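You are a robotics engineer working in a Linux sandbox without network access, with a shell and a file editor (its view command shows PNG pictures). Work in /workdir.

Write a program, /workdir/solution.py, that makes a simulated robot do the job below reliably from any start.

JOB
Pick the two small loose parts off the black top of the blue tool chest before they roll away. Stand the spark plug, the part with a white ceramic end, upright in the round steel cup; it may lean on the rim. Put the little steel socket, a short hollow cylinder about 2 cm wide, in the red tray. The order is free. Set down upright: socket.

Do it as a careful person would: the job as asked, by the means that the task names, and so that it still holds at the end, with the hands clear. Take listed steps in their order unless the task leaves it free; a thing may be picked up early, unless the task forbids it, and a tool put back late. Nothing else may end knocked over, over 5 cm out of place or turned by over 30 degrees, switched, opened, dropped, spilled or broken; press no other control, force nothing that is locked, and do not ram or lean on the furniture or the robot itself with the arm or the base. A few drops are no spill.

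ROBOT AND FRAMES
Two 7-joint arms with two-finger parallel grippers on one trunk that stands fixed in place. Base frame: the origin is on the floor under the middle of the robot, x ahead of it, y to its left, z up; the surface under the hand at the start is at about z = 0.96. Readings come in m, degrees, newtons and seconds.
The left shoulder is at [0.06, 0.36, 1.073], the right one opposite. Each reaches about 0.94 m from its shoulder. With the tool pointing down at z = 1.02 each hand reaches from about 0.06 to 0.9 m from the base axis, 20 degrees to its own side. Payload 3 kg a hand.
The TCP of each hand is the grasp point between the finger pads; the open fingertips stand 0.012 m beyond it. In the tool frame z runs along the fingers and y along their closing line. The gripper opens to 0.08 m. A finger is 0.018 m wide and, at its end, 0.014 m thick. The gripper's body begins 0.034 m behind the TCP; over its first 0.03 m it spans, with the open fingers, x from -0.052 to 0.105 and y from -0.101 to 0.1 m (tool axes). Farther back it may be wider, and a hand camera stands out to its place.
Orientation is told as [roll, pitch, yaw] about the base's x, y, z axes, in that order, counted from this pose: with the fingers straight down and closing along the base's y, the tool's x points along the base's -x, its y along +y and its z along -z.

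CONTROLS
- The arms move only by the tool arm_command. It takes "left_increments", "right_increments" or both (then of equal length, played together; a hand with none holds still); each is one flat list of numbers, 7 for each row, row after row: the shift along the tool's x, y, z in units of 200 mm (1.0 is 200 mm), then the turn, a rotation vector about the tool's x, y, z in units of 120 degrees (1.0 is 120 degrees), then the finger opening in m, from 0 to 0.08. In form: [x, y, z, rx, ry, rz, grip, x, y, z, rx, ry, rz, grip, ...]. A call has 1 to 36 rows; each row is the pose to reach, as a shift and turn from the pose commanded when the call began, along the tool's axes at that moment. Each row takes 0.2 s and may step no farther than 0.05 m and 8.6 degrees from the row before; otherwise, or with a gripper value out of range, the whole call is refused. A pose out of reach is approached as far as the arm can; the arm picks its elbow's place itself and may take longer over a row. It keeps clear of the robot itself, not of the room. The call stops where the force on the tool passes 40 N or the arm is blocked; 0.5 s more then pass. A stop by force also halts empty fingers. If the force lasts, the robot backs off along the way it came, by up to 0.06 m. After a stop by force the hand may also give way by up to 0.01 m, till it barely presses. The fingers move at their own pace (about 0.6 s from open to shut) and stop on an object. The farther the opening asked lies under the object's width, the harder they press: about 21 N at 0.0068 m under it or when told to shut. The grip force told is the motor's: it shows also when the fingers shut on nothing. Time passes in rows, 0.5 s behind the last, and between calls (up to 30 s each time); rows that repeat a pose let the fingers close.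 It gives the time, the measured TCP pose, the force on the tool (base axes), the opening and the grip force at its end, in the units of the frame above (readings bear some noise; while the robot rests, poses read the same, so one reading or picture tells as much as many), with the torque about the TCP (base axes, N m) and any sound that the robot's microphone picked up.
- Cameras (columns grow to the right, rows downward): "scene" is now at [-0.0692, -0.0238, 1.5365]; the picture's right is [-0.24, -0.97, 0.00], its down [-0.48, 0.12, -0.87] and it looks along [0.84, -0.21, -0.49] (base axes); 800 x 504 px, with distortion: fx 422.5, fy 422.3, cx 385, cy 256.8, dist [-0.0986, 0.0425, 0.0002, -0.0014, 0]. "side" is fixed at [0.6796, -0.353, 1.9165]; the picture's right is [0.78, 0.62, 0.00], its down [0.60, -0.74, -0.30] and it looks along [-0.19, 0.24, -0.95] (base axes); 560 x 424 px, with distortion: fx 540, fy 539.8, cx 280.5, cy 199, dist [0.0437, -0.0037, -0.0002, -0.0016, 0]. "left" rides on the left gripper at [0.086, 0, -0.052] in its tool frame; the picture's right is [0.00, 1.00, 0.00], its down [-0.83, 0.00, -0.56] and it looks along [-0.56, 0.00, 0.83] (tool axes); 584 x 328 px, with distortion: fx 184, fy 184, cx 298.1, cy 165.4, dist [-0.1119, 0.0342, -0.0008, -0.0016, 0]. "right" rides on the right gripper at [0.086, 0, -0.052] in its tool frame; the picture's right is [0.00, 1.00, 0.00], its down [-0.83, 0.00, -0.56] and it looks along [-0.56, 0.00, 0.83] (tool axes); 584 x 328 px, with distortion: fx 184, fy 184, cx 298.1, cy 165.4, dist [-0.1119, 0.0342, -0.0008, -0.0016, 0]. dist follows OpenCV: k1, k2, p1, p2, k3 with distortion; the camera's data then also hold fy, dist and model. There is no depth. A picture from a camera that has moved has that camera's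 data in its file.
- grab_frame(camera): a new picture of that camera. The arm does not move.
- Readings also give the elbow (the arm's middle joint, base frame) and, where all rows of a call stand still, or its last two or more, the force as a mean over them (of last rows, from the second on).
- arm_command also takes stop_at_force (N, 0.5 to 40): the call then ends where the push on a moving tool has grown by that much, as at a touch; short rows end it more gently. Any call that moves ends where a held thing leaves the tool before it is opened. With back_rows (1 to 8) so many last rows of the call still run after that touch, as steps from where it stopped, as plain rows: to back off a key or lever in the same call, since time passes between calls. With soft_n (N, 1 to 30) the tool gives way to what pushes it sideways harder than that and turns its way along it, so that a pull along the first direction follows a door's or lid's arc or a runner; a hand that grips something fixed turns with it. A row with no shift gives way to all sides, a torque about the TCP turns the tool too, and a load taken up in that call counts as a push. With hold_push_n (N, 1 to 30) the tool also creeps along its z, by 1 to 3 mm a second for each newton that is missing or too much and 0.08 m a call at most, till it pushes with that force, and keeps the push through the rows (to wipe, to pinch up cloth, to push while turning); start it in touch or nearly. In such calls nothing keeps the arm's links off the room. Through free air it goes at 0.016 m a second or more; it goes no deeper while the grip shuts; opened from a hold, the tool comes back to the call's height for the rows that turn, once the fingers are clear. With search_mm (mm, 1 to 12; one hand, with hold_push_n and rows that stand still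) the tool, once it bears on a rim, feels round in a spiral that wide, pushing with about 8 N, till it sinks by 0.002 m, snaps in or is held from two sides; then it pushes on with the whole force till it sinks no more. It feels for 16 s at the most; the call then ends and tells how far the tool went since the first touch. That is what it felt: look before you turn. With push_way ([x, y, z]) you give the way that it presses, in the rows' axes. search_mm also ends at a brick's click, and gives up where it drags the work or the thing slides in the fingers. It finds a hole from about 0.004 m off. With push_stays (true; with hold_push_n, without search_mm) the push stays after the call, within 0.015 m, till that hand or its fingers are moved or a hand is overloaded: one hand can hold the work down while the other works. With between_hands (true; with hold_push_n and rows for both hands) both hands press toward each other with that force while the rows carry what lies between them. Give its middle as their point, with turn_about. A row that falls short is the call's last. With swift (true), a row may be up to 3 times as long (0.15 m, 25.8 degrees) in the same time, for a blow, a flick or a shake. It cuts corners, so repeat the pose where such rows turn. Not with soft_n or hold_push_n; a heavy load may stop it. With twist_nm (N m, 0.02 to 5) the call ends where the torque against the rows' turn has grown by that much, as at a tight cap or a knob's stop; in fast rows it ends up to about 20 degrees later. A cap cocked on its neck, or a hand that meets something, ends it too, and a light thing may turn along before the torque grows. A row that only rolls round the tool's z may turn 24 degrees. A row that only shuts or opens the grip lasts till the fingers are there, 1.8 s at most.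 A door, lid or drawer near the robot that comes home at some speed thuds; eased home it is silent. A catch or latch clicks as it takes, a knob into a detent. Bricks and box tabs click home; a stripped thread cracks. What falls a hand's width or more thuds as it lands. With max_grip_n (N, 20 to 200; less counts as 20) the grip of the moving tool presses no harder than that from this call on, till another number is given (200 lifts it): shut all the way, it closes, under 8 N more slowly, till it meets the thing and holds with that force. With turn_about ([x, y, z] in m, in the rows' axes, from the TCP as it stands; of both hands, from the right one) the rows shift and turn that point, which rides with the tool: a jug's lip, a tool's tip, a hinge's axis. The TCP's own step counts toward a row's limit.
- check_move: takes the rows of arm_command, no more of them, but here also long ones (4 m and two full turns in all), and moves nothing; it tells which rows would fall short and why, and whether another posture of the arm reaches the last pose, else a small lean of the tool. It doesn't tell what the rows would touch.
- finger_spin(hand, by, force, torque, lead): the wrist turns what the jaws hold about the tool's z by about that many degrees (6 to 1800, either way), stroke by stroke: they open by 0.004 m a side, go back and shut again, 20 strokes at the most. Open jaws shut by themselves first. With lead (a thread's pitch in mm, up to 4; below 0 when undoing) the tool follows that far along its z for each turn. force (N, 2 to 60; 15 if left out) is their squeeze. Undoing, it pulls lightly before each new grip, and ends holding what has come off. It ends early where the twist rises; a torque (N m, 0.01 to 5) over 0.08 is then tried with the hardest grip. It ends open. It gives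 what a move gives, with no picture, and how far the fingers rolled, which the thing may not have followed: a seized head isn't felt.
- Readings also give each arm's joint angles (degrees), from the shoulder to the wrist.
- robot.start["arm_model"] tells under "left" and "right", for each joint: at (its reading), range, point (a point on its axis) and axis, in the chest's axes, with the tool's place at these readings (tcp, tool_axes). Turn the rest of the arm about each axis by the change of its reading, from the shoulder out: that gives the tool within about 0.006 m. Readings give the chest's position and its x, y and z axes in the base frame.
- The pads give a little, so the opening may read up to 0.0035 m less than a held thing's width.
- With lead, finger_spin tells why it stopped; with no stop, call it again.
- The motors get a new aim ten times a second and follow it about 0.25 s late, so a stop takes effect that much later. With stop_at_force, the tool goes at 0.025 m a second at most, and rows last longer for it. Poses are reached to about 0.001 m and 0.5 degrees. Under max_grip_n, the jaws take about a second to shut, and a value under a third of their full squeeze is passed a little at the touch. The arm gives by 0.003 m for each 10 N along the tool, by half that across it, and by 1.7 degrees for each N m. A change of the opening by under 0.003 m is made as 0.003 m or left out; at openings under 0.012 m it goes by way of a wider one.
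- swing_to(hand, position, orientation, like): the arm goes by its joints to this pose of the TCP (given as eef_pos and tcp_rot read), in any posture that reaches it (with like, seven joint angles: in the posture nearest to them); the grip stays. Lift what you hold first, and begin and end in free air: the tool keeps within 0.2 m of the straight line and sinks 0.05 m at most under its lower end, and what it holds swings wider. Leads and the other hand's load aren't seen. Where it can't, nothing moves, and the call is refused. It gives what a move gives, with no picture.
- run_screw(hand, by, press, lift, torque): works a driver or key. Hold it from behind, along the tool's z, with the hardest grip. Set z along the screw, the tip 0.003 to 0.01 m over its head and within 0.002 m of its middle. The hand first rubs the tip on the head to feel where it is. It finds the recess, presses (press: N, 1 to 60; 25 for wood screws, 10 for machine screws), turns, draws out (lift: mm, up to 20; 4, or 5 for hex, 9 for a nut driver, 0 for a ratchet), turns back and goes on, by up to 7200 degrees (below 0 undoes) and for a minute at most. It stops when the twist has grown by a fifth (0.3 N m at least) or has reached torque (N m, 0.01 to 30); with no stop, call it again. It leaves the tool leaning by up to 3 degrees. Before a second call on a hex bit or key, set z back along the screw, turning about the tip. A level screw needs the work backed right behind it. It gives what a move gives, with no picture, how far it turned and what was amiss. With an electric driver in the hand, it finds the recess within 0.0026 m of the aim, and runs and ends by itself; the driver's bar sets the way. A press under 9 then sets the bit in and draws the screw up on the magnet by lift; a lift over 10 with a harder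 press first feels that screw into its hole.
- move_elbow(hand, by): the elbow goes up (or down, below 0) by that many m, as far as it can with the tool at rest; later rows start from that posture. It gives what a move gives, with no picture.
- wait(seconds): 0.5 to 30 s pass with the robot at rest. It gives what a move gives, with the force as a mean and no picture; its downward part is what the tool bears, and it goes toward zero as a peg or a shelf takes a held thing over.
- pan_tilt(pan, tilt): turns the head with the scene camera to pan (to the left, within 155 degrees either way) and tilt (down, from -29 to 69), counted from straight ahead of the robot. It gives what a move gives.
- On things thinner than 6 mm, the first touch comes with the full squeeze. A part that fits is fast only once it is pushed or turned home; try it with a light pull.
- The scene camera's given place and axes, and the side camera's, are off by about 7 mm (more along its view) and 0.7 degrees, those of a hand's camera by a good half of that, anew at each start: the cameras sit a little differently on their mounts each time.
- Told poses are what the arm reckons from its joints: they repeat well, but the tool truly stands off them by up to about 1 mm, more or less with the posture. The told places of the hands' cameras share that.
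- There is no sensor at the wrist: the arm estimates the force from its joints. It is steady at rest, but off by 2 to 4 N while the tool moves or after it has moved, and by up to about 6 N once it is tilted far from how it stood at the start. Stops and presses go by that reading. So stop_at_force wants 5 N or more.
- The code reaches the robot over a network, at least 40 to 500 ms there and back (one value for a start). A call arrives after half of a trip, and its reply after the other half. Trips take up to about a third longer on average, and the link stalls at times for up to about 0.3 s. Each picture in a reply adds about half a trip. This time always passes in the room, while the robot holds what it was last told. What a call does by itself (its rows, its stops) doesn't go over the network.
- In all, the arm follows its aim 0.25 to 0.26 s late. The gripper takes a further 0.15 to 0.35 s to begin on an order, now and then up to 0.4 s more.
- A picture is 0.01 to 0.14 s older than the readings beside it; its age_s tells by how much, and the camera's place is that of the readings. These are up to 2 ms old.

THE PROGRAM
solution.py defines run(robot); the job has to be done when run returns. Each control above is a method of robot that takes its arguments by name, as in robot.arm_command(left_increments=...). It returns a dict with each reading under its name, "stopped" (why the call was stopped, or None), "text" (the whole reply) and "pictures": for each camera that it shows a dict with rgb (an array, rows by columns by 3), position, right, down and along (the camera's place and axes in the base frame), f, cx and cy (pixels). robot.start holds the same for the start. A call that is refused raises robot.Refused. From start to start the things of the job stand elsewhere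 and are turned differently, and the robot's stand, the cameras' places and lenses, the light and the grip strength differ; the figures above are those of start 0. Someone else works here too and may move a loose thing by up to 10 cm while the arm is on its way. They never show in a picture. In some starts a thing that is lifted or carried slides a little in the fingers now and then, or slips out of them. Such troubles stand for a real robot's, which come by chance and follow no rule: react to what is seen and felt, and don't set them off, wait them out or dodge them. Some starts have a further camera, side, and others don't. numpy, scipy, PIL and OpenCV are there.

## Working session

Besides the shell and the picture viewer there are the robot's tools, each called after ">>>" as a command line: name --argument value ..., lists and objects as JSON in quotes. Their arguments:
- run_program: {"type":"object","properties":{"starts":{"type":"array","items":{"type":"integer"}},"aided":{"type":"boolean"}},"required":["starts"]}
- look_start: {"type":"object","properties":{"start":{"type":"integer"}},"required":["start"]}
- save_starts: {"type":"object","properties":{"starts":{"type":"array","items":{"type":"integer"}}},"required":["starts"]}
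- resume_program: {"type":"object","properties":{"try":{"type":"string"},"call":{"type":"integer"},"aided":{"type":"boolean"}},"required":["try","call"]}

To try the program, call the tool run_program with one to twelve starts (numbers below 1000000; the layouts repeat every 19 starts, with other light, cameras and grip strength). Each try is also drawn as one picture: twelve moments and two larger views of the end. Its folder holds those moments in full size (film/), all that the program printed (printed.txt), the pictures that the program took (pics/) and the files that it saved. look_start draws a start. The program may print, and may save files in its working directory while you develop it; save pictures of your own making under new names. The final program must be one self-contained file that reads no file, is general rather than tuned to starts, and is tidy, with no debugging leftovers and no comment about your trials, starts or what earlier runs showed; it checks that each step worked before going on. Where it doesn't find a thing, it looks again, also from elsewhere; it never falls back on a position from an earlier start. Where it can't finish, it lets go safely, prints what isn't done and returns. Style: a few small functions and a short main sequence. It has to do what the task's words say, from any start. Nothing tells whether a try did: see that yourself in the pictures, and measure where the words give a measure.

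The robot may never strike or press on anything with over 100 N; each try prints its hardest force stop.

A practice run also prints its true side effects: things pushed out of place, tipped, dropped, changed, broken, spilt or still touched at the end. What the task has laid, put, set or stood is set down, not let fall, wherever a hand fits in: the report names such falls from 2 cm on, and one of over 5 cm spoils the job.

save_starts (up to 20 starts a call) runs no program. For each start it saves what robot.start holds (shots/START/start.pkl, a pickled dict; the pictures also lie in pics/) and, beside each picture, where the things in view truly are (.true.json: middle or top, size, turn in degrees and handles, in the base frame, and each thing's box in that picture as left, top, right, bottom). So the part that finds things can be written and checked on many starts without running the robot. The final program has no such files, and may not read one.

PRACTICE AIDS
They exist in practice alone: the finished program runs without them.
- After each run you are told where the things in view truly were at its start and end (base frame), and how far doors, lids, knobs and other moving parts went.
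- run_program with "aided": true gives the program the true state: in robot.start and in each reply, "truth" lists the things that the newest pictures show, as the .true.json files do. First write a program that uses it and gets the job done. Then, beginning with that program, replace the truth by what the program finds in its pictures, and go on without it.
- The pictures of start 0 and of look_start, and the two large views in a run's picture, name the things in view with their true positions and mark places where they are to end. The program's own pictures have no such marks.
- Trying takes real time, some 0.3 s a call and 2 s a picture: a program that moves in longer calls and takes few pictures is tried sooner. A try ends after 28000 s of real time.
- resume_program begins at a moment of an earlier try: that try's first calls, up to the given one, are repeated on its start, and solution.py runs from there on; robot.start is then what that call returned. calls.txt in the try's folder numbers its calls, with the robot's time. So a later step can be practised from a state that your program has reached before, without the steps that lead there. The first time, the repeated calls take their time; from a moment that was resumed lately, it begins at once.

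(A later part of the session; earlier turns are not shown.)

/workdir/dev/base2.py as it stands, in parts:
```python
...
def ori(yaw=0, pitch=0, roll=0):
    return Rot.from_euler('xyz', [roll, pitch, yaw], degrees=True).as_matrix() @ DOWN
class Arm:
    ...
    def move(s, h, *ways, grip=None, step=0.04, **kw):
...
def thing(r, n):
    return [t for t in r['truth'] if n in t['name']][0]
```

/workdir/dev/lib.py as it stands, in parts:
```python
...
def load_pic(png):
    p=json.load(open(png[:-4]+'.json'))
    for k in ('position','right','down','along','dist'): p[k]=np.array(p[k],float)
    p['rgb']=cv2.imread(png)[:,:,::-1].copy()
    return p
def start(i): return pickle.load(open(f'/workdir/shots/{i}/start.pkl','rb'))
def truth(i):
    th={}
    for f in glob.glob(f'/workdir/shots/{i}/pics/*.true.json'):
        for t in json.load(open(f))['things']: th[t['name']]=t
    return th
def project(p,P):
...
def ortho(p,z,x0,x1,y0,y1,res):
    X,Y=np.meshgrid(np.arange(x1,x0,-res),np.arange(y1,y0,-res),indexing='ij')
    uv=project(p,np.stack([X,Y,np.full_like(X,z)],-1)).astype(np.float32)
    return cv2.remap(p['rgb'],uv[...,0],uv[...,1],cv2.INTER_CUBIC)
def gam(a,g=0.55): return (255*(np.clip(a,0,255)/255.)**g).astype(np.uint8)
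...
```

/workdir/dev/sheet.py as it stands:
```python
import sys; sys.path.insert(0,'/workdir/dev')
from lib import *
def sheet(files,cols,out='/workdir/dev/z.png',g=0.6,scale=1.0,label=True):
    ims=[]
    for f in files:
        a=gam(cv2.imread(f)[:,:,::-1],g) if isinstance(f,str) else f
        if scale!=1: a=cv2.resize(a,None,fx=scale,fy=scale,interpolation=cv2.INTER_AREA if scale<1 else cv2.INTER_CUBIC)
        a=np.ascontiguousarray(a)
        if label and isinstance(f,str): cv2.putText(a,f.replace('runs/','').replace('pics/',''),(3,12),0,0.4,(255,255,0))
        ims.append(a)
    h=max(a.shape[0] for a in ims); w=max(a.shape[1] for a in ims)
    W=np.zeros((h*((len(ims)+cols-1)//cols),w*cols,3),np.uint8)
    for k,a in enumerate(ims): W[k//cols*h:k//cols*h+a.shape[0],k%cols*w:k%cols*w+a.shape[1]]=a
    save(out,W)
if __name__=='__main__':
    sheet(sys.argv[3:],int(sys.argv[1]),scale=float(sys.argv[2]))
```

>>> run_program --starts '[10]' --aided true

```text
start 10: the program ran to its end; ended at 54 s after 37 calls; force stops 0; side effects: none; picture: runs/004_start10/film.png
truly, at the start (base frame, m): spark plug middle [0.669, -0.3, 0.969], turned 90.0 degrees; steel cup middle [0.809, -0.188, 0.99], turned 107.0 degrees; three-eighths drive socket middle [0.709, -0.002, 0.974], turned -27.0 degrees; red tray middle [0.645, 0.148, 0.971], turned 109.0 degrees; sanding block middle [0.808, -0.07, 0.971], turned 90.0 degrees
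truly, at the end (base frame, m): spark plug middle [0.669, -0.3, 0.969], turned 90.0 degrees; steel cup middle [0.809, -0.188, 0.99], turned 107.0 degrees; three-eighths drive socket middle [0.709, -0.002, 0.974], turned -27.0 degrees; red tray middle [0.645, 0.148, 0.971], turned 109.0 degrees; top tool chest drawer middle [0.569, -0.1, 0.872], slid to 0.0 (shut 0.0, open 0.375); sanding block middle [0.808, -0.07, 0.971], turned 90.0 degrees; second tool chest drawer middle [0.569, -0.1, 0.779], slid to 0.0 (shut 0.0, open 0.375); third tool chest drawer middle [0.569, -0.1, 0.685], slid to 0.0 (shut 0.0, open 0.375); cam bearing cap middle [0.43, 0.63, 0.891], turned 75.0 degrees; cam bearing cap middle [0.485, 0.63, 0.891], turned 89.0 degrees; cam bearing cap middle [0.54, 0.63, 0.891], turned 103.0 degrees; cam bearing cap middle [0.595, 0.63, 0.891], turned 87.0 degrees; cam bearing cap middle [0.43, 0.715, 0.891], turned 82.0 degrees
truly, parts that move: top tool chest drawer slides from 0 (shut) to 375 (open) mm: 0 at the start, 0 to 0 on the way, 0 at the end; second tool chest drawer slides from 0 (shut) to 375 (open) mm: 0 at the start, 0 to 0 on the way, 0 at the end; third tool chest drawer slides from 0 (shut) to 375 (open) mm: 0 at the start, 0 to 0 on the way, 0 at the end; fourth tool chest drawer slides from 0 (shut) to 375 (open) mm: 0 at the start, 0 to 0 on the way, 0 at the end
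0 0 0 z 0.0124 [-0.1, -0.2, 0.3] [0.6, -1.5, 0.3] [0.23, 0.18, 0.07] stopped in row 3 (right hand): the force on the tool changed by as much as was asked; the commanded pose now lies on the row's line, as far along as t
0 30 0 z 0.0151 [0.1, 30.0, 0.0] [1.2, -1.9, 0.8] [0.12, 0.28, 0.03] stopped in row 3 (right hand): the force on the tool changed by as much as was asked; the commanded pose now lies on the row's line, as far along as t
0 45 0 z 0.0149 [-0.3, 45.1, 0.0] [-0.1, -1.5, 1.2] [-0.09, 0.09, -0.09] stopped in row 4 (right hand): the force on the tool changed by as much as was asked; the commanded pose now lies on the row's line, as far along as t
0 60 0 z 0.0222 [0.4, 59.9, 0.6] [0.0, -2.1, -1.1] [-0.02, 0.37, -0.28] stopped in row 5 (right hand): the force on the tool changed by as much as was asked; the commanded pose now lies on the row's line, as far along as t
0 -20 0 z 0.0145 [0.1, -20.1, 0.2] [0.4, 0.2, 1.5] [0.13, 0.2, 0.12] stopped in row 4 (right hand): the force on the tool changed by as much as was asked; the commanded pose now lies on the row's line, as far along as t
0 -35 0 z 0.0151 [0.0, -35.1, -0.1] [-0.8, 0.1, 1.2] [0.29, 0.12, 0.0] stopped in row 6 (right hand): the force on the tool changed by as much as was asked; the commanded pose now lies on the row's line, as far along as t
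0 -55 0 z 0.0905 [-1.0, -55.0, 0.9] [-0.1, 0.0, -0.3] [0.33, 0.03, -0.12] stopped in row 1 (right hand): the arm was blocked (forearm on something outside); the commanded pose is now the measured one
0 0 20 z 0.1025 [6.3, -39.0, -1.6] [0.6, -1.2, 1.1] [0.48, 0.22, -0.03] stopped in row 6 (right hand): the arm was blocked; the commanded pose is now the measured one
0 0 35 z 0.0984 [10.7, -33.7, -2.5] [-0.1, -0.4, 0.9] [0.34, 0.32, -0.09] stopped in row 2 (right hand): the arm was blocked (forearm on something outside); the commanded pose is now the measured one
```

```bash
cd /workdir; cut -c1-200 runs/004_start10/log.txt | tail -16; python3 dev/sheet.py 2 0.8 $(ls runs/004_start10/pics/*scene.png | tail -4)
```

```text
24.0 [0.5394, -0.1495, 1.1206] [-0.2, 59.9, -0.4] [-0.2, -2.7, -0.4] [7.6, 35.7, 12.5, 65.8, 16.5, 135.2, 27.5] None
27.6 [0.6198, -0.1493, 0.9997] [0.2, -19.7, -0.3] [0.1, -0.6, 2.2] [10.6, 6.7, 10.6, 127.5, -17.0, 28.5, 34.9] None
29.5 [0.6199, -0.1503, 0.9745] [0.1, -20.1, 0.2] [0.4, 0.2, 1.5] [10.9, 9.1, 9.7, 128.6, -19.8, 24.7, 36.8] stopped in row 4 (right hand): the force on the tool changed by as much as was asked; the co
30.9 [0.6204, -0.1494, 1.1198] [-0.3, -19.8, 0.0] [-0.1, -0.1, -0.2] [10.5, -2.0, 11.4, 119.3, -10.2, 44.8, 28.2] None
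32.7 [0.6204, -0.1501, 1.0198] [0.0, -35.2, -0.1] [0.1, -0.3, 0.2] [6.5, 3.6, 11.7, 132.4, -47.8, 15.0, 61.6] None
35.4 [0.6203, -0.1495, 0.9751] [0.0, -35.1, -0.1] [-0.8, 0.1, 1.2] [8.2, 9.0, 8.8, 131.2, -61.7, 12.2, 74.3] stopped in row 6 (right hand): the force on the tool changed by as much as was asked; the c
36.8 [0.6201, -0.1505, 1.12] [0.1, -34.9, 0.1] [0.4, 0.6, -0.6] [7.9, -6.0, 13.0, 129.5, -24.9, 25.4, 40.7] None
38.4 [0.6197, -0.1496, 1.0506] [0.0, -55.1, 0.1] [-0.4, 0.4, 0.8] [-3.3, 1.0, 21.1, 129.5, -106.2, 15.3, 116.7] None
41.8 [0.6202, -0.1486, 1.0505] [-1.0, -55.0, 0.9] [-0.1, 0.0, -0.3] [-68.0, 19.4, 91.1, 131.6, -108.8, 31.8, 107.4] stopped in row 1 (right hand): the arm was blocked (forearm on something outside); t
43.0 [0.6194, -0.1484, 1.1041] [-0.3, -55.0, 0.4] [-0.9, 0.3, -1.1] [-80.9, 21.6, 105.4, 131.1, -99.4, 32.8, 97.0] stopped in row 2 (right hand): the arm was blocked (forearm on something outside); th
44.6 [0.6178, -0.1468, 1.1038] [-0.3, -53.8, 0.6] [0.1, -0.1, -1.4] [-83.4, 18.5, 107.1, 130.9, -95.5, 29.8, 95.2] stopped in row 2 (right hand): the arm was blocked (forearm on something outside); th
47.3 [0.6073, -0.1324, 1.0625] [6.3, -39.0, -1.6] [0.6, -1.2, 1.1] [-71.4, 22.4, 95.0, 131.1, -75.3, 27.9, 78.2] stopped in row 6 (right hand): the arm was blocked; the commanded pose is now the measu
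49.0 [0.6071, -0.1317, 1.0629] [6.4, -38.6, -1.6] [0.2, -0.9, 0.4] [-72.2, 19.3, 95.1, 131.3, -71.4, 25.4, 76.1] stopped in row 2 (right hand): the arm was blocked; the commanded pose is now the measu
50.7 [0.6055, -0.129, 1.0671] [8.2, -36.4, -1.8] [-0.7, -0.2, 0.5] [-73.2, 19.7, 96.3, 131.4, -65.2, 24.9, 70.7] stopped in row 2 (right hand): the arm was blocked (forearm on something outside); the 
51.9 [0.6029, -0.1259, 1.0584] [10.7, -33.7, -2.5] [-0.1, -0.4, 0.9] [-70.5, 22.3, 93.6, 131.6, -63.0, 24.8, 68.5] stopped in row 2 (right hand): the arm was blocked (forearm on something outside); th
53.6 [0.6032, -0.1258, 1.0586] [10.7, -33.1, -2.5] [-0.2, -0.3, 1.1] [-70.9, 20.0, 93.6, 131.8, -58.8, 23.4, 65.8] stopped in row 2 (right hand): the arm was blocked; the commanded pose is now the mea
```

View /workdir/dev/z.png

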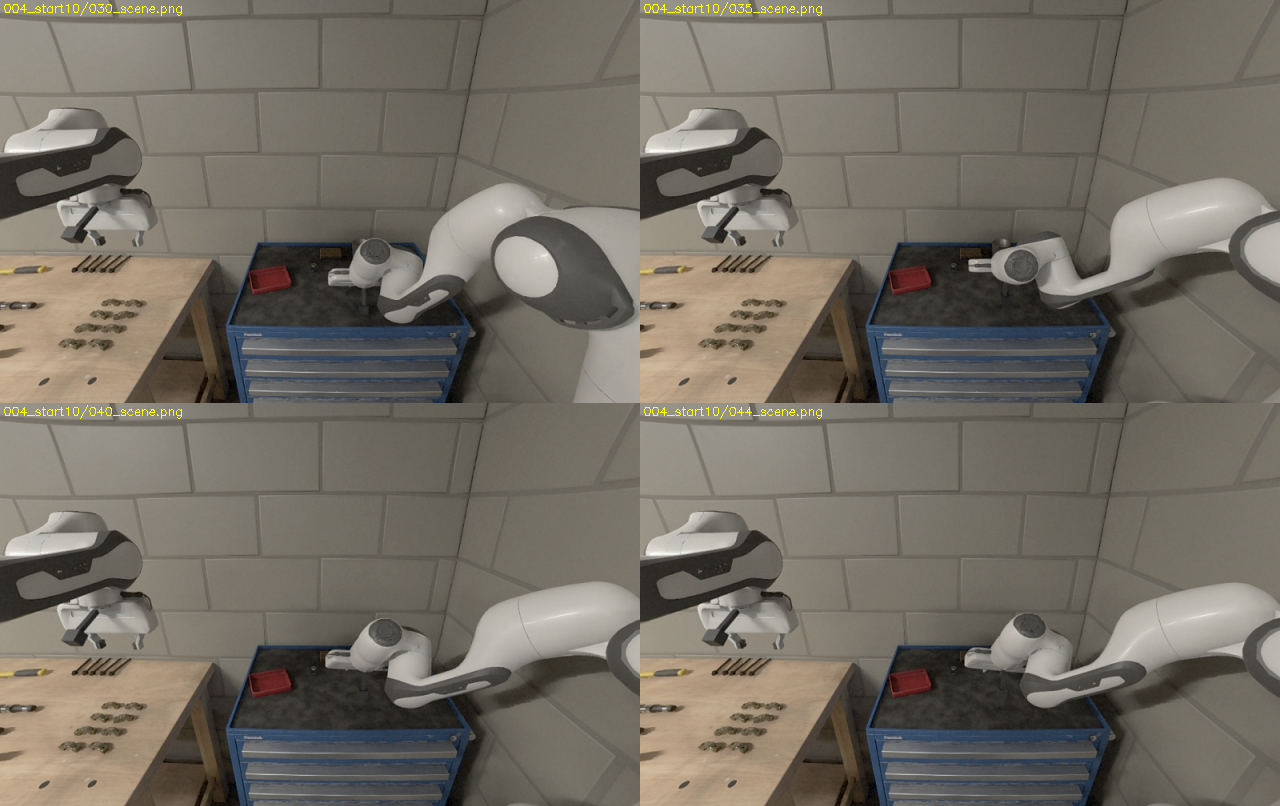

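```bash
cd /workdir; cat > dev/kin.py <<'E'
import sys,re; sys.path.insert(0,'/workdir/dev')
from lib import *
from scipy.spatial.transform import Rotation as Rot
DOWN = np.diag([-1., 1., -1.])
class K:
    def __init__(s,st,h):
        m=st['arm_model'][h]; s.q0=np.radians(m['at']); c=np.array(st['chest position'])
        s.pt=np.array(m['point'])+c; s.ax=np.array(m['axis']); s.ax/=np.linalg.norm(s.ax,axis=1,keepdims=True); s.tcp=np.array(m['tcp'])+c; s.R=np.array(m['tool_axes']).T; s.lim=np.radians(m['range'])
    def fk(s,q):
        R=np.eye(3); t=np.zeros(3); P=[];A=[]
        for j in range(7):
            P.append(R@s.pt[j]+t); A.append(R@s.ax[j]); Rj=Rot.from_rotvec(s.ax[j]*(q[j]-s.q0[j])).as_matrix()
            t=t+R@(s.pt[j]-Rj@s.pt[j]); R=R@Rj
        p=R@s.tcp+t; P=np.array(P);A=np.array(A)
        return p,R@s.R,np.vstack([np.cross(A,p-P).T,A.T]),P
    def track(s,q,p1,R1,n=30,bias=None,W=None):
        p0,R0,_,_=s.fk(q); w=Rot.from_matrix(R1@R0.T).as_rotvec(); q=q.copy()
        W=np.ones(7) if W is None else W
        for k in range(1,n+3):
            f=min(1,k/n); p,R,J,_=s.fk(q)
            e=np.r_[p0+(p1-p0)*f-p,Rot.from_matrix(Rot.from_rotvec(w*f).as_matrix()@R0@R.T).as_rotvec()]
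            Ji=W[:,None]*J.T@np.linalg.inv(J*W@J.T+1e-5*np.eye(6)); q+=Ji@e
            if bias is not None: q+=(np.eye(7)-Ji@J)@bias(q)/n
        return q
def parse(f):
    out=[]
    for l in open(f):
        L=[np.array(json.loads(x)) for x in re.findall(r'\[[^\]]*\]',l) if x!='[]' and "'" not in x]
        if len(L)>=4 and len(L[3])==7: out.append((L[0],Rot.from_euler('xyz',L[1],degrees=True).as_matrix()@DOWN,np.radians(L[3]),'left' in l[:14]))
    return out
if __name__=='__main__':
    np.set_printoptions(precision=1,suppress=True,linewidth=200)
    st=start(10); k=K(st,'right'); q=np.radians(st['right_joint angles'])
    for p,R,qq,_ in parse('runs/004_start10/log.txt')[1:21]:
        e=k.track(q,p,R); print(np.degrees(qq),np.degrees(e-qq),'fk err',(k.fk(qq)[0]-p)*1000); q=qq
E
python3 dev/kin.py
```

```text
[  9.4   7.7  13.  121.5  -2.2  51.2  23.8] [ 0.1  0.  -0.1 -0.  -0.   0.  -0. ] fk err [-0.1  0.1  0.2]
[  9.4   9.1  12.9 122.7  -2.9  48.3  23.7] [ 0.   0.  -0.  -0.  -0.   0.   0.1] fk err [-0.1  0.1  0.1]
[  9.1   0.5  12.9 110.5  -0.1  69.1  22.2] [-0.2  0.1  0.1 -0.1  0.  -0.  -0. ] fk err [-0.6  0.5  0.2]
[ 8.6 24.7 11.8 95.2  5.4 88.9 19.1] [-0.5  0.   0.6 -0.1 -0.3  0.1  0.2] fk err [-0.2  0.2 -0.5]
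[ 8.7 25.6 11.7 96.   5.2 87.2 19. ] [ 0.   0.   0.  -0.1 -0.  -0.   0. ] fk err [-0.5 -0.4 -0.4]
[  8.5  20.5  12.1  82.1   6.4 105.7  21.1] [-0.2 -0.   0.1  0.  -0.   0.  -0. ] fk err [-0.3  1.  -0.2]
[  8.5  31.9  11.7  84.7   8.5 106.8  19.9] [-0.3 -0.   0.3  0.  -0.  -0.   0.1] fk err [-0.2  0.3 -0.4]
[  8.6  33.2  11.5  86.4   8.2 103.8  19.4] [-0.  -0.1  0.  -0.   0.  -0.   0. ] fk err [-0.2 -0.3 -0.6]
[  8.1  28.3  12.2  72.8  10.8 121.5  23.1] [-0.1  0.1  0.1 -0.2 -0.1  0.1  0. ] fk err [-0.7  0.7 -0.1]
[  7.9  38.3  11.9  75.8  13.4 123.3  23. ] [-0.1  0.1  0.2 -0.1 -0.   0.   0. ] fk err [-0.1 -0.   0.1]
[  8.1  40.2  11.6  78.1  12.2 119.1  21. ] [-0.   0.1  0.1 -0.1 -0.  -0.  -0. ] fk err [-0.  -0.7  0.3]
[  7.6  35.7  12.5  65.8  16.5 135.2  27.5] [-0.1 -0.   0.1 -0.1  0.1 -0.   0.1] fk err [-0.2 -0.2 -0.8]
[ 10.6   6.7  10.6 127.5 -17.   28.5  34.9] [ 1.8 -0.1 -1.9 -0.   0.4 -0.1 -0.3] fk err [-0.4  0.4 -0.9]
[ 10.9   9.1   9.7 128.6 -19.8  24.7  36.8] [-0.  -0.   0.1 -0.  -0.1  0.   0.1] fk err [-0.1 -0.2 -0.2]
[ 10.5  -2.   11.4 119.3 -10.2  44.8  28.2] [ 0.1  0.  -0.  -0.  -0.  -0.   0. ] fk err [ 0.2 -0.9 -0.1]
[  6.5   3.6  11.7 132.4 -47.8  15.   61.6] [ 2.8 -0.1 -2.7  0.1  0.3 -0.1 -0.2] fk err [ 0.4 -0.5 -0. ]
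[  8.2   9.    8.8 131.2 -61.7  12.2  74.3] [-0.1  0.   0.1 -0.  -0.   0.1  0.1] fk err [-0.5  0.9 -0. ]
[  7.9  -6.   13.  129.5 -24.9  25.4  40.7] [ 0.3  0.1 -0.3 -0.1 -0.1  0.1  0.1] fk err [-0.6  0.4  0.1]
[  -3.3    1.    21.1  129.5 -106.2   15.3  116.7] [ 3.9 -0.1 -4.   0.   0.2 -0.1 -0. ] fk err [ 0.3  0.1 -0. ]
[ -68.    19.4   91.1  131.6 -108.8   31.8  107.4] [ 64.8 -18.4 -69.9  -2.1   3.7 -16.1   7.9] fk err [-0.  -0.4 -0. ]
```

```bash
cd /workdir
cat dev/base2.py > solution.py; cat >> solution.py <<'E'
def run(robot):
    a = Arm(robot)
    a.move('left', ([.42, .45, 1.25], ori()))
    cup = np.array(thing(robot.start, 'cup')['centre'])[:2]
    def probe(name, tx, ty, g=0.0):
        xy = cup - np.array([-tx, ty]); R = ori()
        a.move('right', ([*xy, 1.05], R), ([*xy, 1.0], R), grip=g)
        r = a.move('right', ([*xy, 0.974], R), step=0.005, stop_at_force=5)
        print(name, 'Z', round(1.02 - r['right_eef_pos'][2], 4), bool(r['stopped']))
        a.move('right', ([*xy, 1.05], R))
    a.move('right', ([*cup, 1.1], ori()), grip=0.)
    for x in (-.055, -.045, -.035, -.025, .025, .035, .045):
        probe(f'x {x}', x + np.sign(x) * .035, -.075)
    for x in (-.045, -.035):
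        probe(f'x {x} y0', x + np.sign(x) * .035, 0)
    for y in (-.09, -.1, -.108):
        probe(f'y {y}', 0, y - .035)
    for x in (.085, .095, .105):
        probe(f'cam {x}', x + .034, 0)
    robot.grab_frame(camera='scene')
E

```

```text
(no output)
```

>>> run_program --starts '[15]' --aided true

```text
start 15: the program ran to its end; ended at 67 s after 48 calls; force stops 0; side effects: none; picture: runs/005_start15/film.png
truly, at the start (base frame, m): spark plug middle [0.669, -0.3, 0.969], turned 90.0 degrees; steel cup middle [0.627, -0.169, 0.99], turned 133.0 degrees; three-eighths drive socket middle [0.518, 0.19, 0.974], turned -57.0 degrees; red tray middle [0.698, 0.107, 0.971], turned 65.0 degrees; sanding block middle [0.808, -0.07, 0.971], turned 90.0 degrees
truly, at the end (base frame, m): spark plug middle [0.669, -0.3, 0.969], turned 90.0 degrees; steel cup middle [0.627, -0.17, 0.99], turned 133.0 degrees; three-eighths drive socket middle [0.518, 0.19, 0.974], turned -57.0 degrees; red tray middle [0.768, 0.105, 0.971], turned 65.0 degrees; sanding block middle [0.808, -0.07, 0.971], turned 90.0 degrees; top tool chest drawer middle [0.569, -0.1, 0.872], slid to 0.0 (shut 0.0, open 0.375); second tool chest drawer middle [0.569, -0.1, 0.779], slid to 0.0 (shut 0.0, open 0.375); cam bearing cap middle [0.43, 0.63, 0.891], turned 75.0 degrees; cam bearing cap middle [0.485, 0.63, 0.891], turned 89.0 degrees; cam bearing cap middle [0.54, 0.63, 0.891], turned 103.0 degrees; third tool chest drawer middle [0.569, -0.1, 0.685], slid to 0.0 (shut 0.0, open 0.375); cam bearing cap middle [0.595, 0.63, 0.891], turned 87.0 degrees; cam bearing cap middle [0.43, 0.715, 0.891], turned 82.0 degrees
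truly, parts that move: top tool chest drawer slides from 0 (shut) to 375 (open) mm: 0 at the start, 0 to 0 on the way, 0 at the end; second tool chest drawer slides from 0 (shut) to 375 (open) mm: 0 at the start, 0 to 0 on the way, 0 at the end; third tool chest drawer slides from 0 (shut) to 375 (open) mm: 0 at the start, 0 to 0 on the way, 0 at the end; fourth tool chest drawer slides from 0 (shut) to 375 (open) mm: 0 at the start, 0 to 0 on the way, 0 at the end
x -0.055 Z 0.0468 False
x -0.045 Z 0.0457 False
x -0.035 Z 0.0457 False
x -0.025 Z 0.0453 False
x 0.025 Z 0.0459 False
x 0.035 Z 0.0467 False
x 0.045 Z 0.0461 False
x -0.045 y0 Z 0.0448 True
x -0.035 y0 Z 0.0447 True
y -0.09 Z 0.034 True
y -0.1 Z 0.0457 False
y -0.108 Z 0.0457 False
cam 0.085 Z 0.0465 False
cam 0.095 Z 0.0469 False
cam 0.105 Z 0.0462 False
```

```bash
cd /workdir
cat > dev/t.py <<'E'
import sys; sys.path.insert(0,'dev')
from kin import *
import itertools
np.set_printoptions(precision=3,suppress=True,linewidth=200)
k=K(start(10),'right')
for q in ([-68.0, 19.4, 91.1, 131.6, -108.8, 31.8, 107.4],[-83.4, 18.5, 107.1, 130.9, -95.5, 29.8, 95.2],[-70.9, 20.0, 93.6, 131.8, -58.8, 23.4, 65.8]):
    p,R,J,P=k.fk(np.radians(q)); print('j3',P[2],'j4',P[3],'ax4',J[3:,3],'wrist',P[4],'ax5',J[3:,4],'ax6',J[3:,5])
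def samp(p,P,c):
    uv=project(p,P).astype(np.float32)
    g=np.log(p['rgb'].astype(np.float32).mean(2)+5); g[222:,90:500]=np.nan
    a=cv2.remap(g,uv[...,0],uv[...,1],cv2.INTER_LINEAR,borderValue=np.nan)
    d=P-p['position']
    for z in (1.03,0.96):
        t=(z-p['position'][2])/d[...,2]; Q=p['position']+d*t[...,None]
        a[(np.abs(Q[...,0]-c[0])<0.24)&(np.abs(Q[...,1]-c[1])<0.38)&(t>0)&(t<1.3)]=np.nan
    return np.clip(cv2.GaussianBlur(a,(5,5),1.0)-cv2.GaussianBlur(a,(11,11),3),-0.05,0.05)
for i in (0,2,7,10):
    t=truth(i)['spark plug']['centre']; c=(t[0]-0.009,t[1]+0.2)
    pics=[load_pic(f) for f in glob.glob(f'runs/003_start{i}/pics/*right.png')]
    best=[]
    for w in np.arange(c[1]-0.6,c[1]-0.36,0.004):
        Z,X=np.meshgrid(np.arange(0.6,1.25,0.003),np.arange(0.3,0.95,0.003),indexing='ij')
        A=[samp(p,np.stack([X,np.full_like(Z,w),Z],-1),c) for p in pics]
        best.append((sum(np.nansum(a*b) for a,b in itertools.combinations(A,2)),w-c[1]))
    print(i,np.round(sorted(best)[-2:],3).tolist(),end=' ')
    best=[]
    for w in np.arange(c[0]+0.22,c[0]+0.35,0.003):
        Z,Y=np.meshgrid(np.arange(0.9,1.25,0.003),np.arange(-0.55,0.4,0.003),indexing='ij')
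        A=[samp(p,np.stack([np.full_like(Z,w),Y,Z],-1),c) for p in pics]
        best.append((sum(np.nansum(a*b) for a,b in itertools.combinations(A,2)),w-c[0]))
    print(np.round(sorted(best)[-2:],3).tolist())
p=load_pic('runs/003_start2/pics/008_right.png')
from sheet import sheet
ims=[]
for f,c in (('runs/003_start2/pics/013_right.png',(0.885,-0.2)),('runs/003_start10/pics/006_right.png',(0.65,-0.437)),('runs/003_start0/pics/013_right.png',(0.385,-0.25))):
  for z in (0.96,0.975):
    a=gam(ortho(load_pic(f),z,c[0]-.05,c[0]+.05,c[1]-.05,c[1]+.05,0.0004))[:250,:250].copy()
    for j in range(0,250,25): cv2.circle(a,(125,j),1,(0,255,0)); cv2.circle(a,(j,125),1,(0,255,0))
    ims.append(a)
sheet(ims,6)
E
python3 dev/t.py
```

```text
j3 [ 0.099 -0.457  1.371] j4 [ 0.175 -0.425  1.372] ax4 [-0.371  0.867  0.332] wrist [ 0.466 -0.232  1.191] ax5 [ 0.606  0.497 -0.621] ax6 [-0.547 -0.307 -0.779]
j3 [ 0.071 -0.46   1.373] j4 [ 0.147 -0.428  1.38 ] ax4 [-0.396  0.867  0.303] wrist [ 0.456 -0.235  1.233] ax5 [ 0.67   0.499 -0.55 ] ax6 [-0.587 -0.098 -0.803]
j3 [ 0.095 -0.462  1.37 ] j4 [ 0.172 -0.431  1.372] ax4 [-0.366  0.866  0.341] wrist [ 0.465 -0.237  1.196] ax5 [ 0.614  0.5   -0.61 ] ax6 [-0.788  0.437 -0.435]
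0 [[1.263, -0.456], [1.286, -0.46]] [[0.002, 0.259], [0.002, 0.262]]
2 [[0.187, -0.456], [0.197, -0.46]] [[0.0, 0.289], [0.0, 0.34]]
7 [[0.194, -0.584], [0.21, -0.58]] [[0.004, 0.244], [0.004, 0.247]]
10 [[0.218, -0.468], [0.227, -0.464]] [[0.001, 0.238], [0.001, 0.22]]
```

View /workdir/dev/z.png

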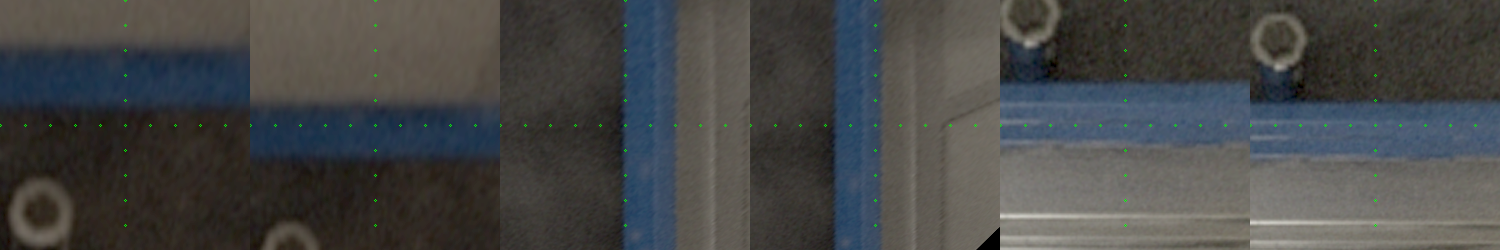

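```bash
cd /workdir
mkdir -p src; cat > src/1_head.py <<'E'
"""Stand the spark plug in the steel cup and the socket in the red tray."""
from collections import namedtuple
from itertools import product

import cv2
import numpy as np
from scipy.optimize import least_squares, minimize
from scipy.spatial import cKDTree
from scipy.spatial.transform import Rotation

# Sizes of the things, in metres. The chest stands in a corner of the room.
MAT = 0.96
CHEST_SIZE, CHEST_RIM, RIGHT_WALL_GAP = (0.46, 0.68), 0.014, 0.11
TRAY_SIZE, BLOCK_SIZE, BOX_HEIGHT, TRAY_FLOOR = (0.13, 0.105), (0.085, 0.055), 0.022, 0.003
CUP_RADIUS, CUP_HEIGHT, CUP_FLOOR = 0.034, 0.06, 0.003
LENGTH = {"plug": 0.082, "socket": 0.028}
RADIUS = {"plug": 0.009, "socket": 0.0093}

UP = np.array([0.0, 0.0, 1.0])
TOOL_DOWN = np.diag([-1.0, 1.0, -1.0])

Thing = namedtuple("Thing", "centre axis")
Pose = namedtuple("Pose", "place axes")


class Setback(Exception):
    """A step did not work out; look again and retry."""


def heading(degrees):
    return np.array([np.cos(np.radians(degrees)), np.sin(np.radians(degrees)), 0.0])


def unit(vector):
    return vector / np.linalg.norm(vector)


def turn(axis, degrees):
    return Rotation.from_rotvec(axis * degrees, degrees=True).as_matrix()


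def tool_axes(yaw, pitch=0.0):
    """Fingers down and closing level; a positive pitch raises the camera's side."""
    return Rotation.from_euler("yz", [pitch, yaw], degrees=True).as_matrix() @ TOOL_DOWN


def raised(pose, height):
    return Pose(np.r_[pose.place[:2], height], pose.axes)


def flat_distance(a, b):
    return np.linalg.norm(a[:2] - b[:2])

E
cat > src/3_motion.py <<'E'

# ---------------------------------------------------------------- clearance

def rectangle(thing, size, height):
    """Points along the edge of a level rectangle."""
    t = np.linspace(-0.5, 0.5, int(max(size) / 0.004))
    edge = np.vstack([np.c_[t, 0 * t + s] for s in (-0.5, 0.5)] + [np.c_[0 * t + s, t] for s in (-0.5, 0.5)]) * size
    return np.r_[thing.centre[:2], MAT + height] + edge @ np.array([thing.axis, np.cross(UP, thing.axis)])


def outline(name, thing):
    """Points on those parts of a thing that a hand could run into."""
    circle = np.array([heading(a) for a in range(0, 360, 6)])
    if name == "chest":
        return rectangle(thing, np.subtract(CHEST_SIZE, 0.014), CHEST_RIM)
    if name == "tray":
        return rectangle(thing, TRAY_SIZE, BOX_HEIGHT)
    if name == "block":
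        return np.vstack([rectangle(thing, np.multiply(BLOCK_SIZE, k), BOX_HEIGHT) for k in (1, 0.7, 0.4, 0.1)])
    if name == "cup":
        return np.vstack([np.r_[thing.centre[:2], MAT + h] + circle * (CUP_RADIUS - (CUP_HEIGHT - h) / 8)
                          for h in np.arange(CUP_HEIGHT, 0.01, -0.008)])
    ring = Rotation.align_vectors(thing.axis, UP)[0].apply(circle[::6] * RADIUS[name])
    return np.vstack([thing.centre + ring + thing.axis * s * LENGTH[name] for s in np.linspace(-0.5, 0.5, 12)])


def finger_balls(opening):
    """Balls (x, y, z, radius) in the tool frame that fill the two fingers."""
    return np.array([(x, side * (opening / 2 + y), z, 0.003)
                     for z in np.arange(0.009, -0.034, -0.006) for x in (-0.007, 0, 0.007) for side in (-1, 1)
                     for y in np.linspace(0.003, 0.011 + (0.009 - z) / 3.3, 3)])


HAND_BALLS = np.array(
    [(x, y, -0.044, 0.01) for x in (-0.014, 0, 0.014) for y in np.linspace(-0.092, 0.092, 19)]
    + [(x, y, z, 0.02) for x in (-0.013, 0.013) for y in np.linspace(-0.084, 0.084, 9) for z in (-0.062, -0.085, -0.11)]
    + [(-0.038, y, z, 0.015) for y in (-0.03, -0.015, 0, 0.015, 0.03) for z in (-0.058, -0.075)]
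    + [(0.093, 0, -0.063, 0.019), (0.072, 0, -0.08, 0.012), (0.052, 0, -0.094, 0.012)]
    + [(0, 0, z, 0.05) for z in (-0.13, -0.16, -0.19, -0.22, -0.245)])


def held_balls(name, held):
    return np.array([(*(held.centre + held.axis * s * (LENGTH[name] - RADIUS[name])), RADIUS[name])
                     for s in np.linspace(-0.5, 0.5, 9)])


def balls_at(poses, balls):
    return np.vstack([np.c_[pose.place + balls[:, :3] @ pose.axes.T, balls[:, 3]] for pose in poses])


class Room:
    """The walls, the mat, the idle arm and the things that are in the way."""

    def __init__(self, things, idle_arm, ignore=None):
        self.chest = things["chest"]
        self.tree = cKDTree(np.vstack([outline(n, t) for n, t in things.items() if n != ignore]))
        self.idle = np.vstack([idle_arm.link_balls(idle_arm.joints), balls_at([idle_arm.pose], HAND_BALLS[-5:] + [0, 0, 0.07, 0.06])])

    def gap(self, balls, over_mat=True):
        """The least free distance round some balls."""
        centres, radii = balls[:, :3], balls[:, 3]
        offset = centres - self.chest.centre
        free = [CHEST_SIZE[0] / 2 - offset @ self.chest.axis,
                CHEST_SIZE[1] / 2 + RIGHT_WALL_GAP + offset @ np.cross(UP, self.chest.axis),
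                self.tree.query(centres, distance_upper_bound=radii.max() + 0.03)[0]]
        if over_mat:
            free.append(centres[:, 2] - MAT)
        return (np.min(free, axis=0) - radii).min()

    def hand_gap(self, poses, tips):
        return min(self.gap(balls_at(poses, HAND_BALLS)), self.gap(balls_at(poses, tips), over_mat=False))

    def arm_gap(self, balls):
        apart = np.linalg.norm(balls[:, None, :3] - self.idle[:, :3], axis=2) - balls[:, 3:] - self.idle[:, 3]
        return min(self.gap(balls), apart.min() - 0.03)


# ---------------------------------------------------------------- arms

def as_vector(pose):
    """Place, swing of the fingers from straight down, and yaw about them."""
    normal = np.cross(-UP, pose.axes[:, 2])
    swing = normal * np.arctan2(np.linalg.norm(normal), -pose.axes[2, 2]) / max(np.linalg.norm(normal), 1e-9)
    twist = Rotation.from_rotvec(-swing).as_matrix() @ pose.axes @ TOOL_DOWN
    return np.r_[pose.place, swing[:2], np.arctan2(twist[1, 0], twist[0, 0])]


def between(start, end, step, long_way=False):
    """Poses from start to end, each within one row of the last."""
    a, b = as_vector(start), as_vector(end)
    yaw = (b[5] - a[5] + np.pi) % (2 * np.pi) - np.pi
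    b[5] = a[5] + yaw - long_way * np.sign(yaw) * 2 * np.pi
    turning = np.linalg.norm(b[3:5] - a[3:5]) + abs(b[5] - a[5])
    count = int(max(np.linalg.norm(b[:3] - a[:3]) / step, turning / np.radians(7.5))) + 1
    v = np.linspace(a, b, count + 1)[1:]
    turns = Rotation.from_rotvec(np.c_[v[:, 3:5], np.zeros(count)]) * Rotation.from_rotvec(np.outer(v[:, 5], UP))
    return [Pose(place, axes @ TOOL_DOWN) for place, axes in zip(v[:, :3], turns.as_matrix())]


class Arm:
    """One arm: its readings, a model to rehearse moves with, and its commands."""

    def __init__(self, robot, side):
        self.robot, self.side, self.opening = robot, side, 0.08
        model, origin, axes = robot.start["arm_model"][side], robot.start["chest position"], np.array(robot.start["chest axes"])
        self.zero, self.limits = np.radians(model["at"]), np.radians(model["range"])
        self.points, self.axes = origin + np.array(model["point"]) @ axes, np.array([unit(a) for a in model["axis"] @ axes])
        self.tool = Pose(origin + np.array(model["tcp"]) @ axes, (np.array(model["tool_axes"]) @ axes).T)
        self.skews = np.array([np.cross(np.eye(3), axis) for axis in self.axes])
        self.read(robot.start)

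    def read(self, reply):
        turned = Rotation.from_euler("xyz", reply[self.side + "_tcp_rot"], degrees=True).as_matrix()
        self.pose = Pose(np.array(reply[self.side + "_eef_pos"]), turned @ TOOL_DOWN)
        self.joints = np.radians(reply[self.side + "_joint angles"])
        self.gap = reply[self.side + "_finger_gap"]
        return reply

    def chain(self, joints):
        """The tool's pose, and a point on and the direction of each joint's axis."""
        change = (joints - self.zero)[:, None, None]
        turns = np.eye(3) + np.sin(change) * self.skews + (1 - np.cos(change)) * (self.skews @ self.skews)
        total, shift, points, axes = np.eye(3), np.zeros(3), [], []
        for point, axis, joint_turn in zip(self.points, self.axes, turns):
            points.append(total @ point + shift)
            axes.append(total @ axis)
            total = total @ joint_turn
            shift = points[-1] - total @ point
        return Pose(total @ self.tool.place + shift, total @ self.tool.axes), np.array(points), np.array(axes)

    def link_balls(self, joints):
        _, points, axes = self.chain(joints)
        elbow, wrist = points[3], points[4]
        return np.array([(*(elbow + axes[3] * s), 0.07) for s in (-0.06, 0, 0.06)]
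                        + [(*(elbow + (wrist - elbow) * s), 0.07) for s in (0.3, 0.5)]
                        + [(*(wrist + (elbow - wrist) * s + axes[5] * t), 0.055) for s in (0, 0.25) for t in (-0.075, 0, 0.075)])

    def track(self, joints, poses):
        """The joint angles along some poses; None if one is out of easy reach."""
        way = []
        for goal in poses:
            for _ in range(3):
                pose, points, axes = self.chain(joints)
                skew = goal.axes @ pose.axes.T
                error = np.r_[goal.place - pose.place, (skew - skew.T)[[2, 0, 1], [1, 2, 0]] / 2]
                jacobian = np.hstack([np.cross(axes, pose.place - points), axes]).T
                joints = joints + jacobian.T @ np.linalg.solve(jacobian @ jacobian.T + 1e-5 * np.eye(6), error)
            near_limit = np.min([joints - self.limits[:, 0], self.limits[:, 1] - joints]) < np.radians(9)
            straight = joints[3] < np.radians(37) or joints[5] < np.radians(20)
            if near_limit or straight or np.linalg.norm(error) > 0.002:
                return None
            way.append(joints)
        return way

    def command(self, poses, **options):
        """Play poses as rows; tells why the arm was stopped, if it was."""
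        for first in range(0, len(poses), 36):
            place, axes = self.pose
            rows = [np.r_[axes.T @ (pose.place - place) / 0.2,
                          Rotation.from_matrix(axes.T @ pose.axes).as_rotvec(degrees=True) / 120, self.opening]
                    for pose in poses[first:first + 36]]
            reply = self.read(self.robot.arm_command(**{self.side + "_increments": np.ravel(rows).tolist()}, **options))
            if reply["stopped"]:
                return reply["stopped"]
        return None

    def follow(self, poses):
        """Move through free air, and check the arrival."""
        stopped = self.command(poses)
        if stopped or np.linalg.norm(self.pose.place - poses[-1].place) > 0.006:
            raise Setback(f"the {self.side} arm did not get there ({stopped})")

    def lower(self, pose):
        """Go slowly to a pose, but no farther than a light touch; tells how far short it ended."""
        self.command(between(self.pose, pose, 0.003), stop_at_force=5)
        return self.pose.place[2] - pose.place[2]

    def grip(self, opening):
        self.opening = opening
        self.command([self.pose] * 2)


def rehearse(arm, room, joints, stops, tips, margin):
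    """Rows through some stops that keep clear of everything, and the last joint angles; or None."""
    rows = []
    for start, end in zip(stops, stops[1:]):
        for long_way in (False, True) if np.trace(start.axes.T @ end.axes) < 1.5 else (False,):
            leg = between(start, end, 0.03, long_way)
            way = arm.track(joints, leg)
            if (way and room.arm_gap(np.vstack([arm.link_balls(q) for q in way])) > margin
                    and room.hand_gap(between(start, end, 0.008, long_way), tips) > margin):
                break
        else:
            return None
        rows, joints = rows + leg, way[-1]
    return rows, joints

E
```

```text
(no output)
```

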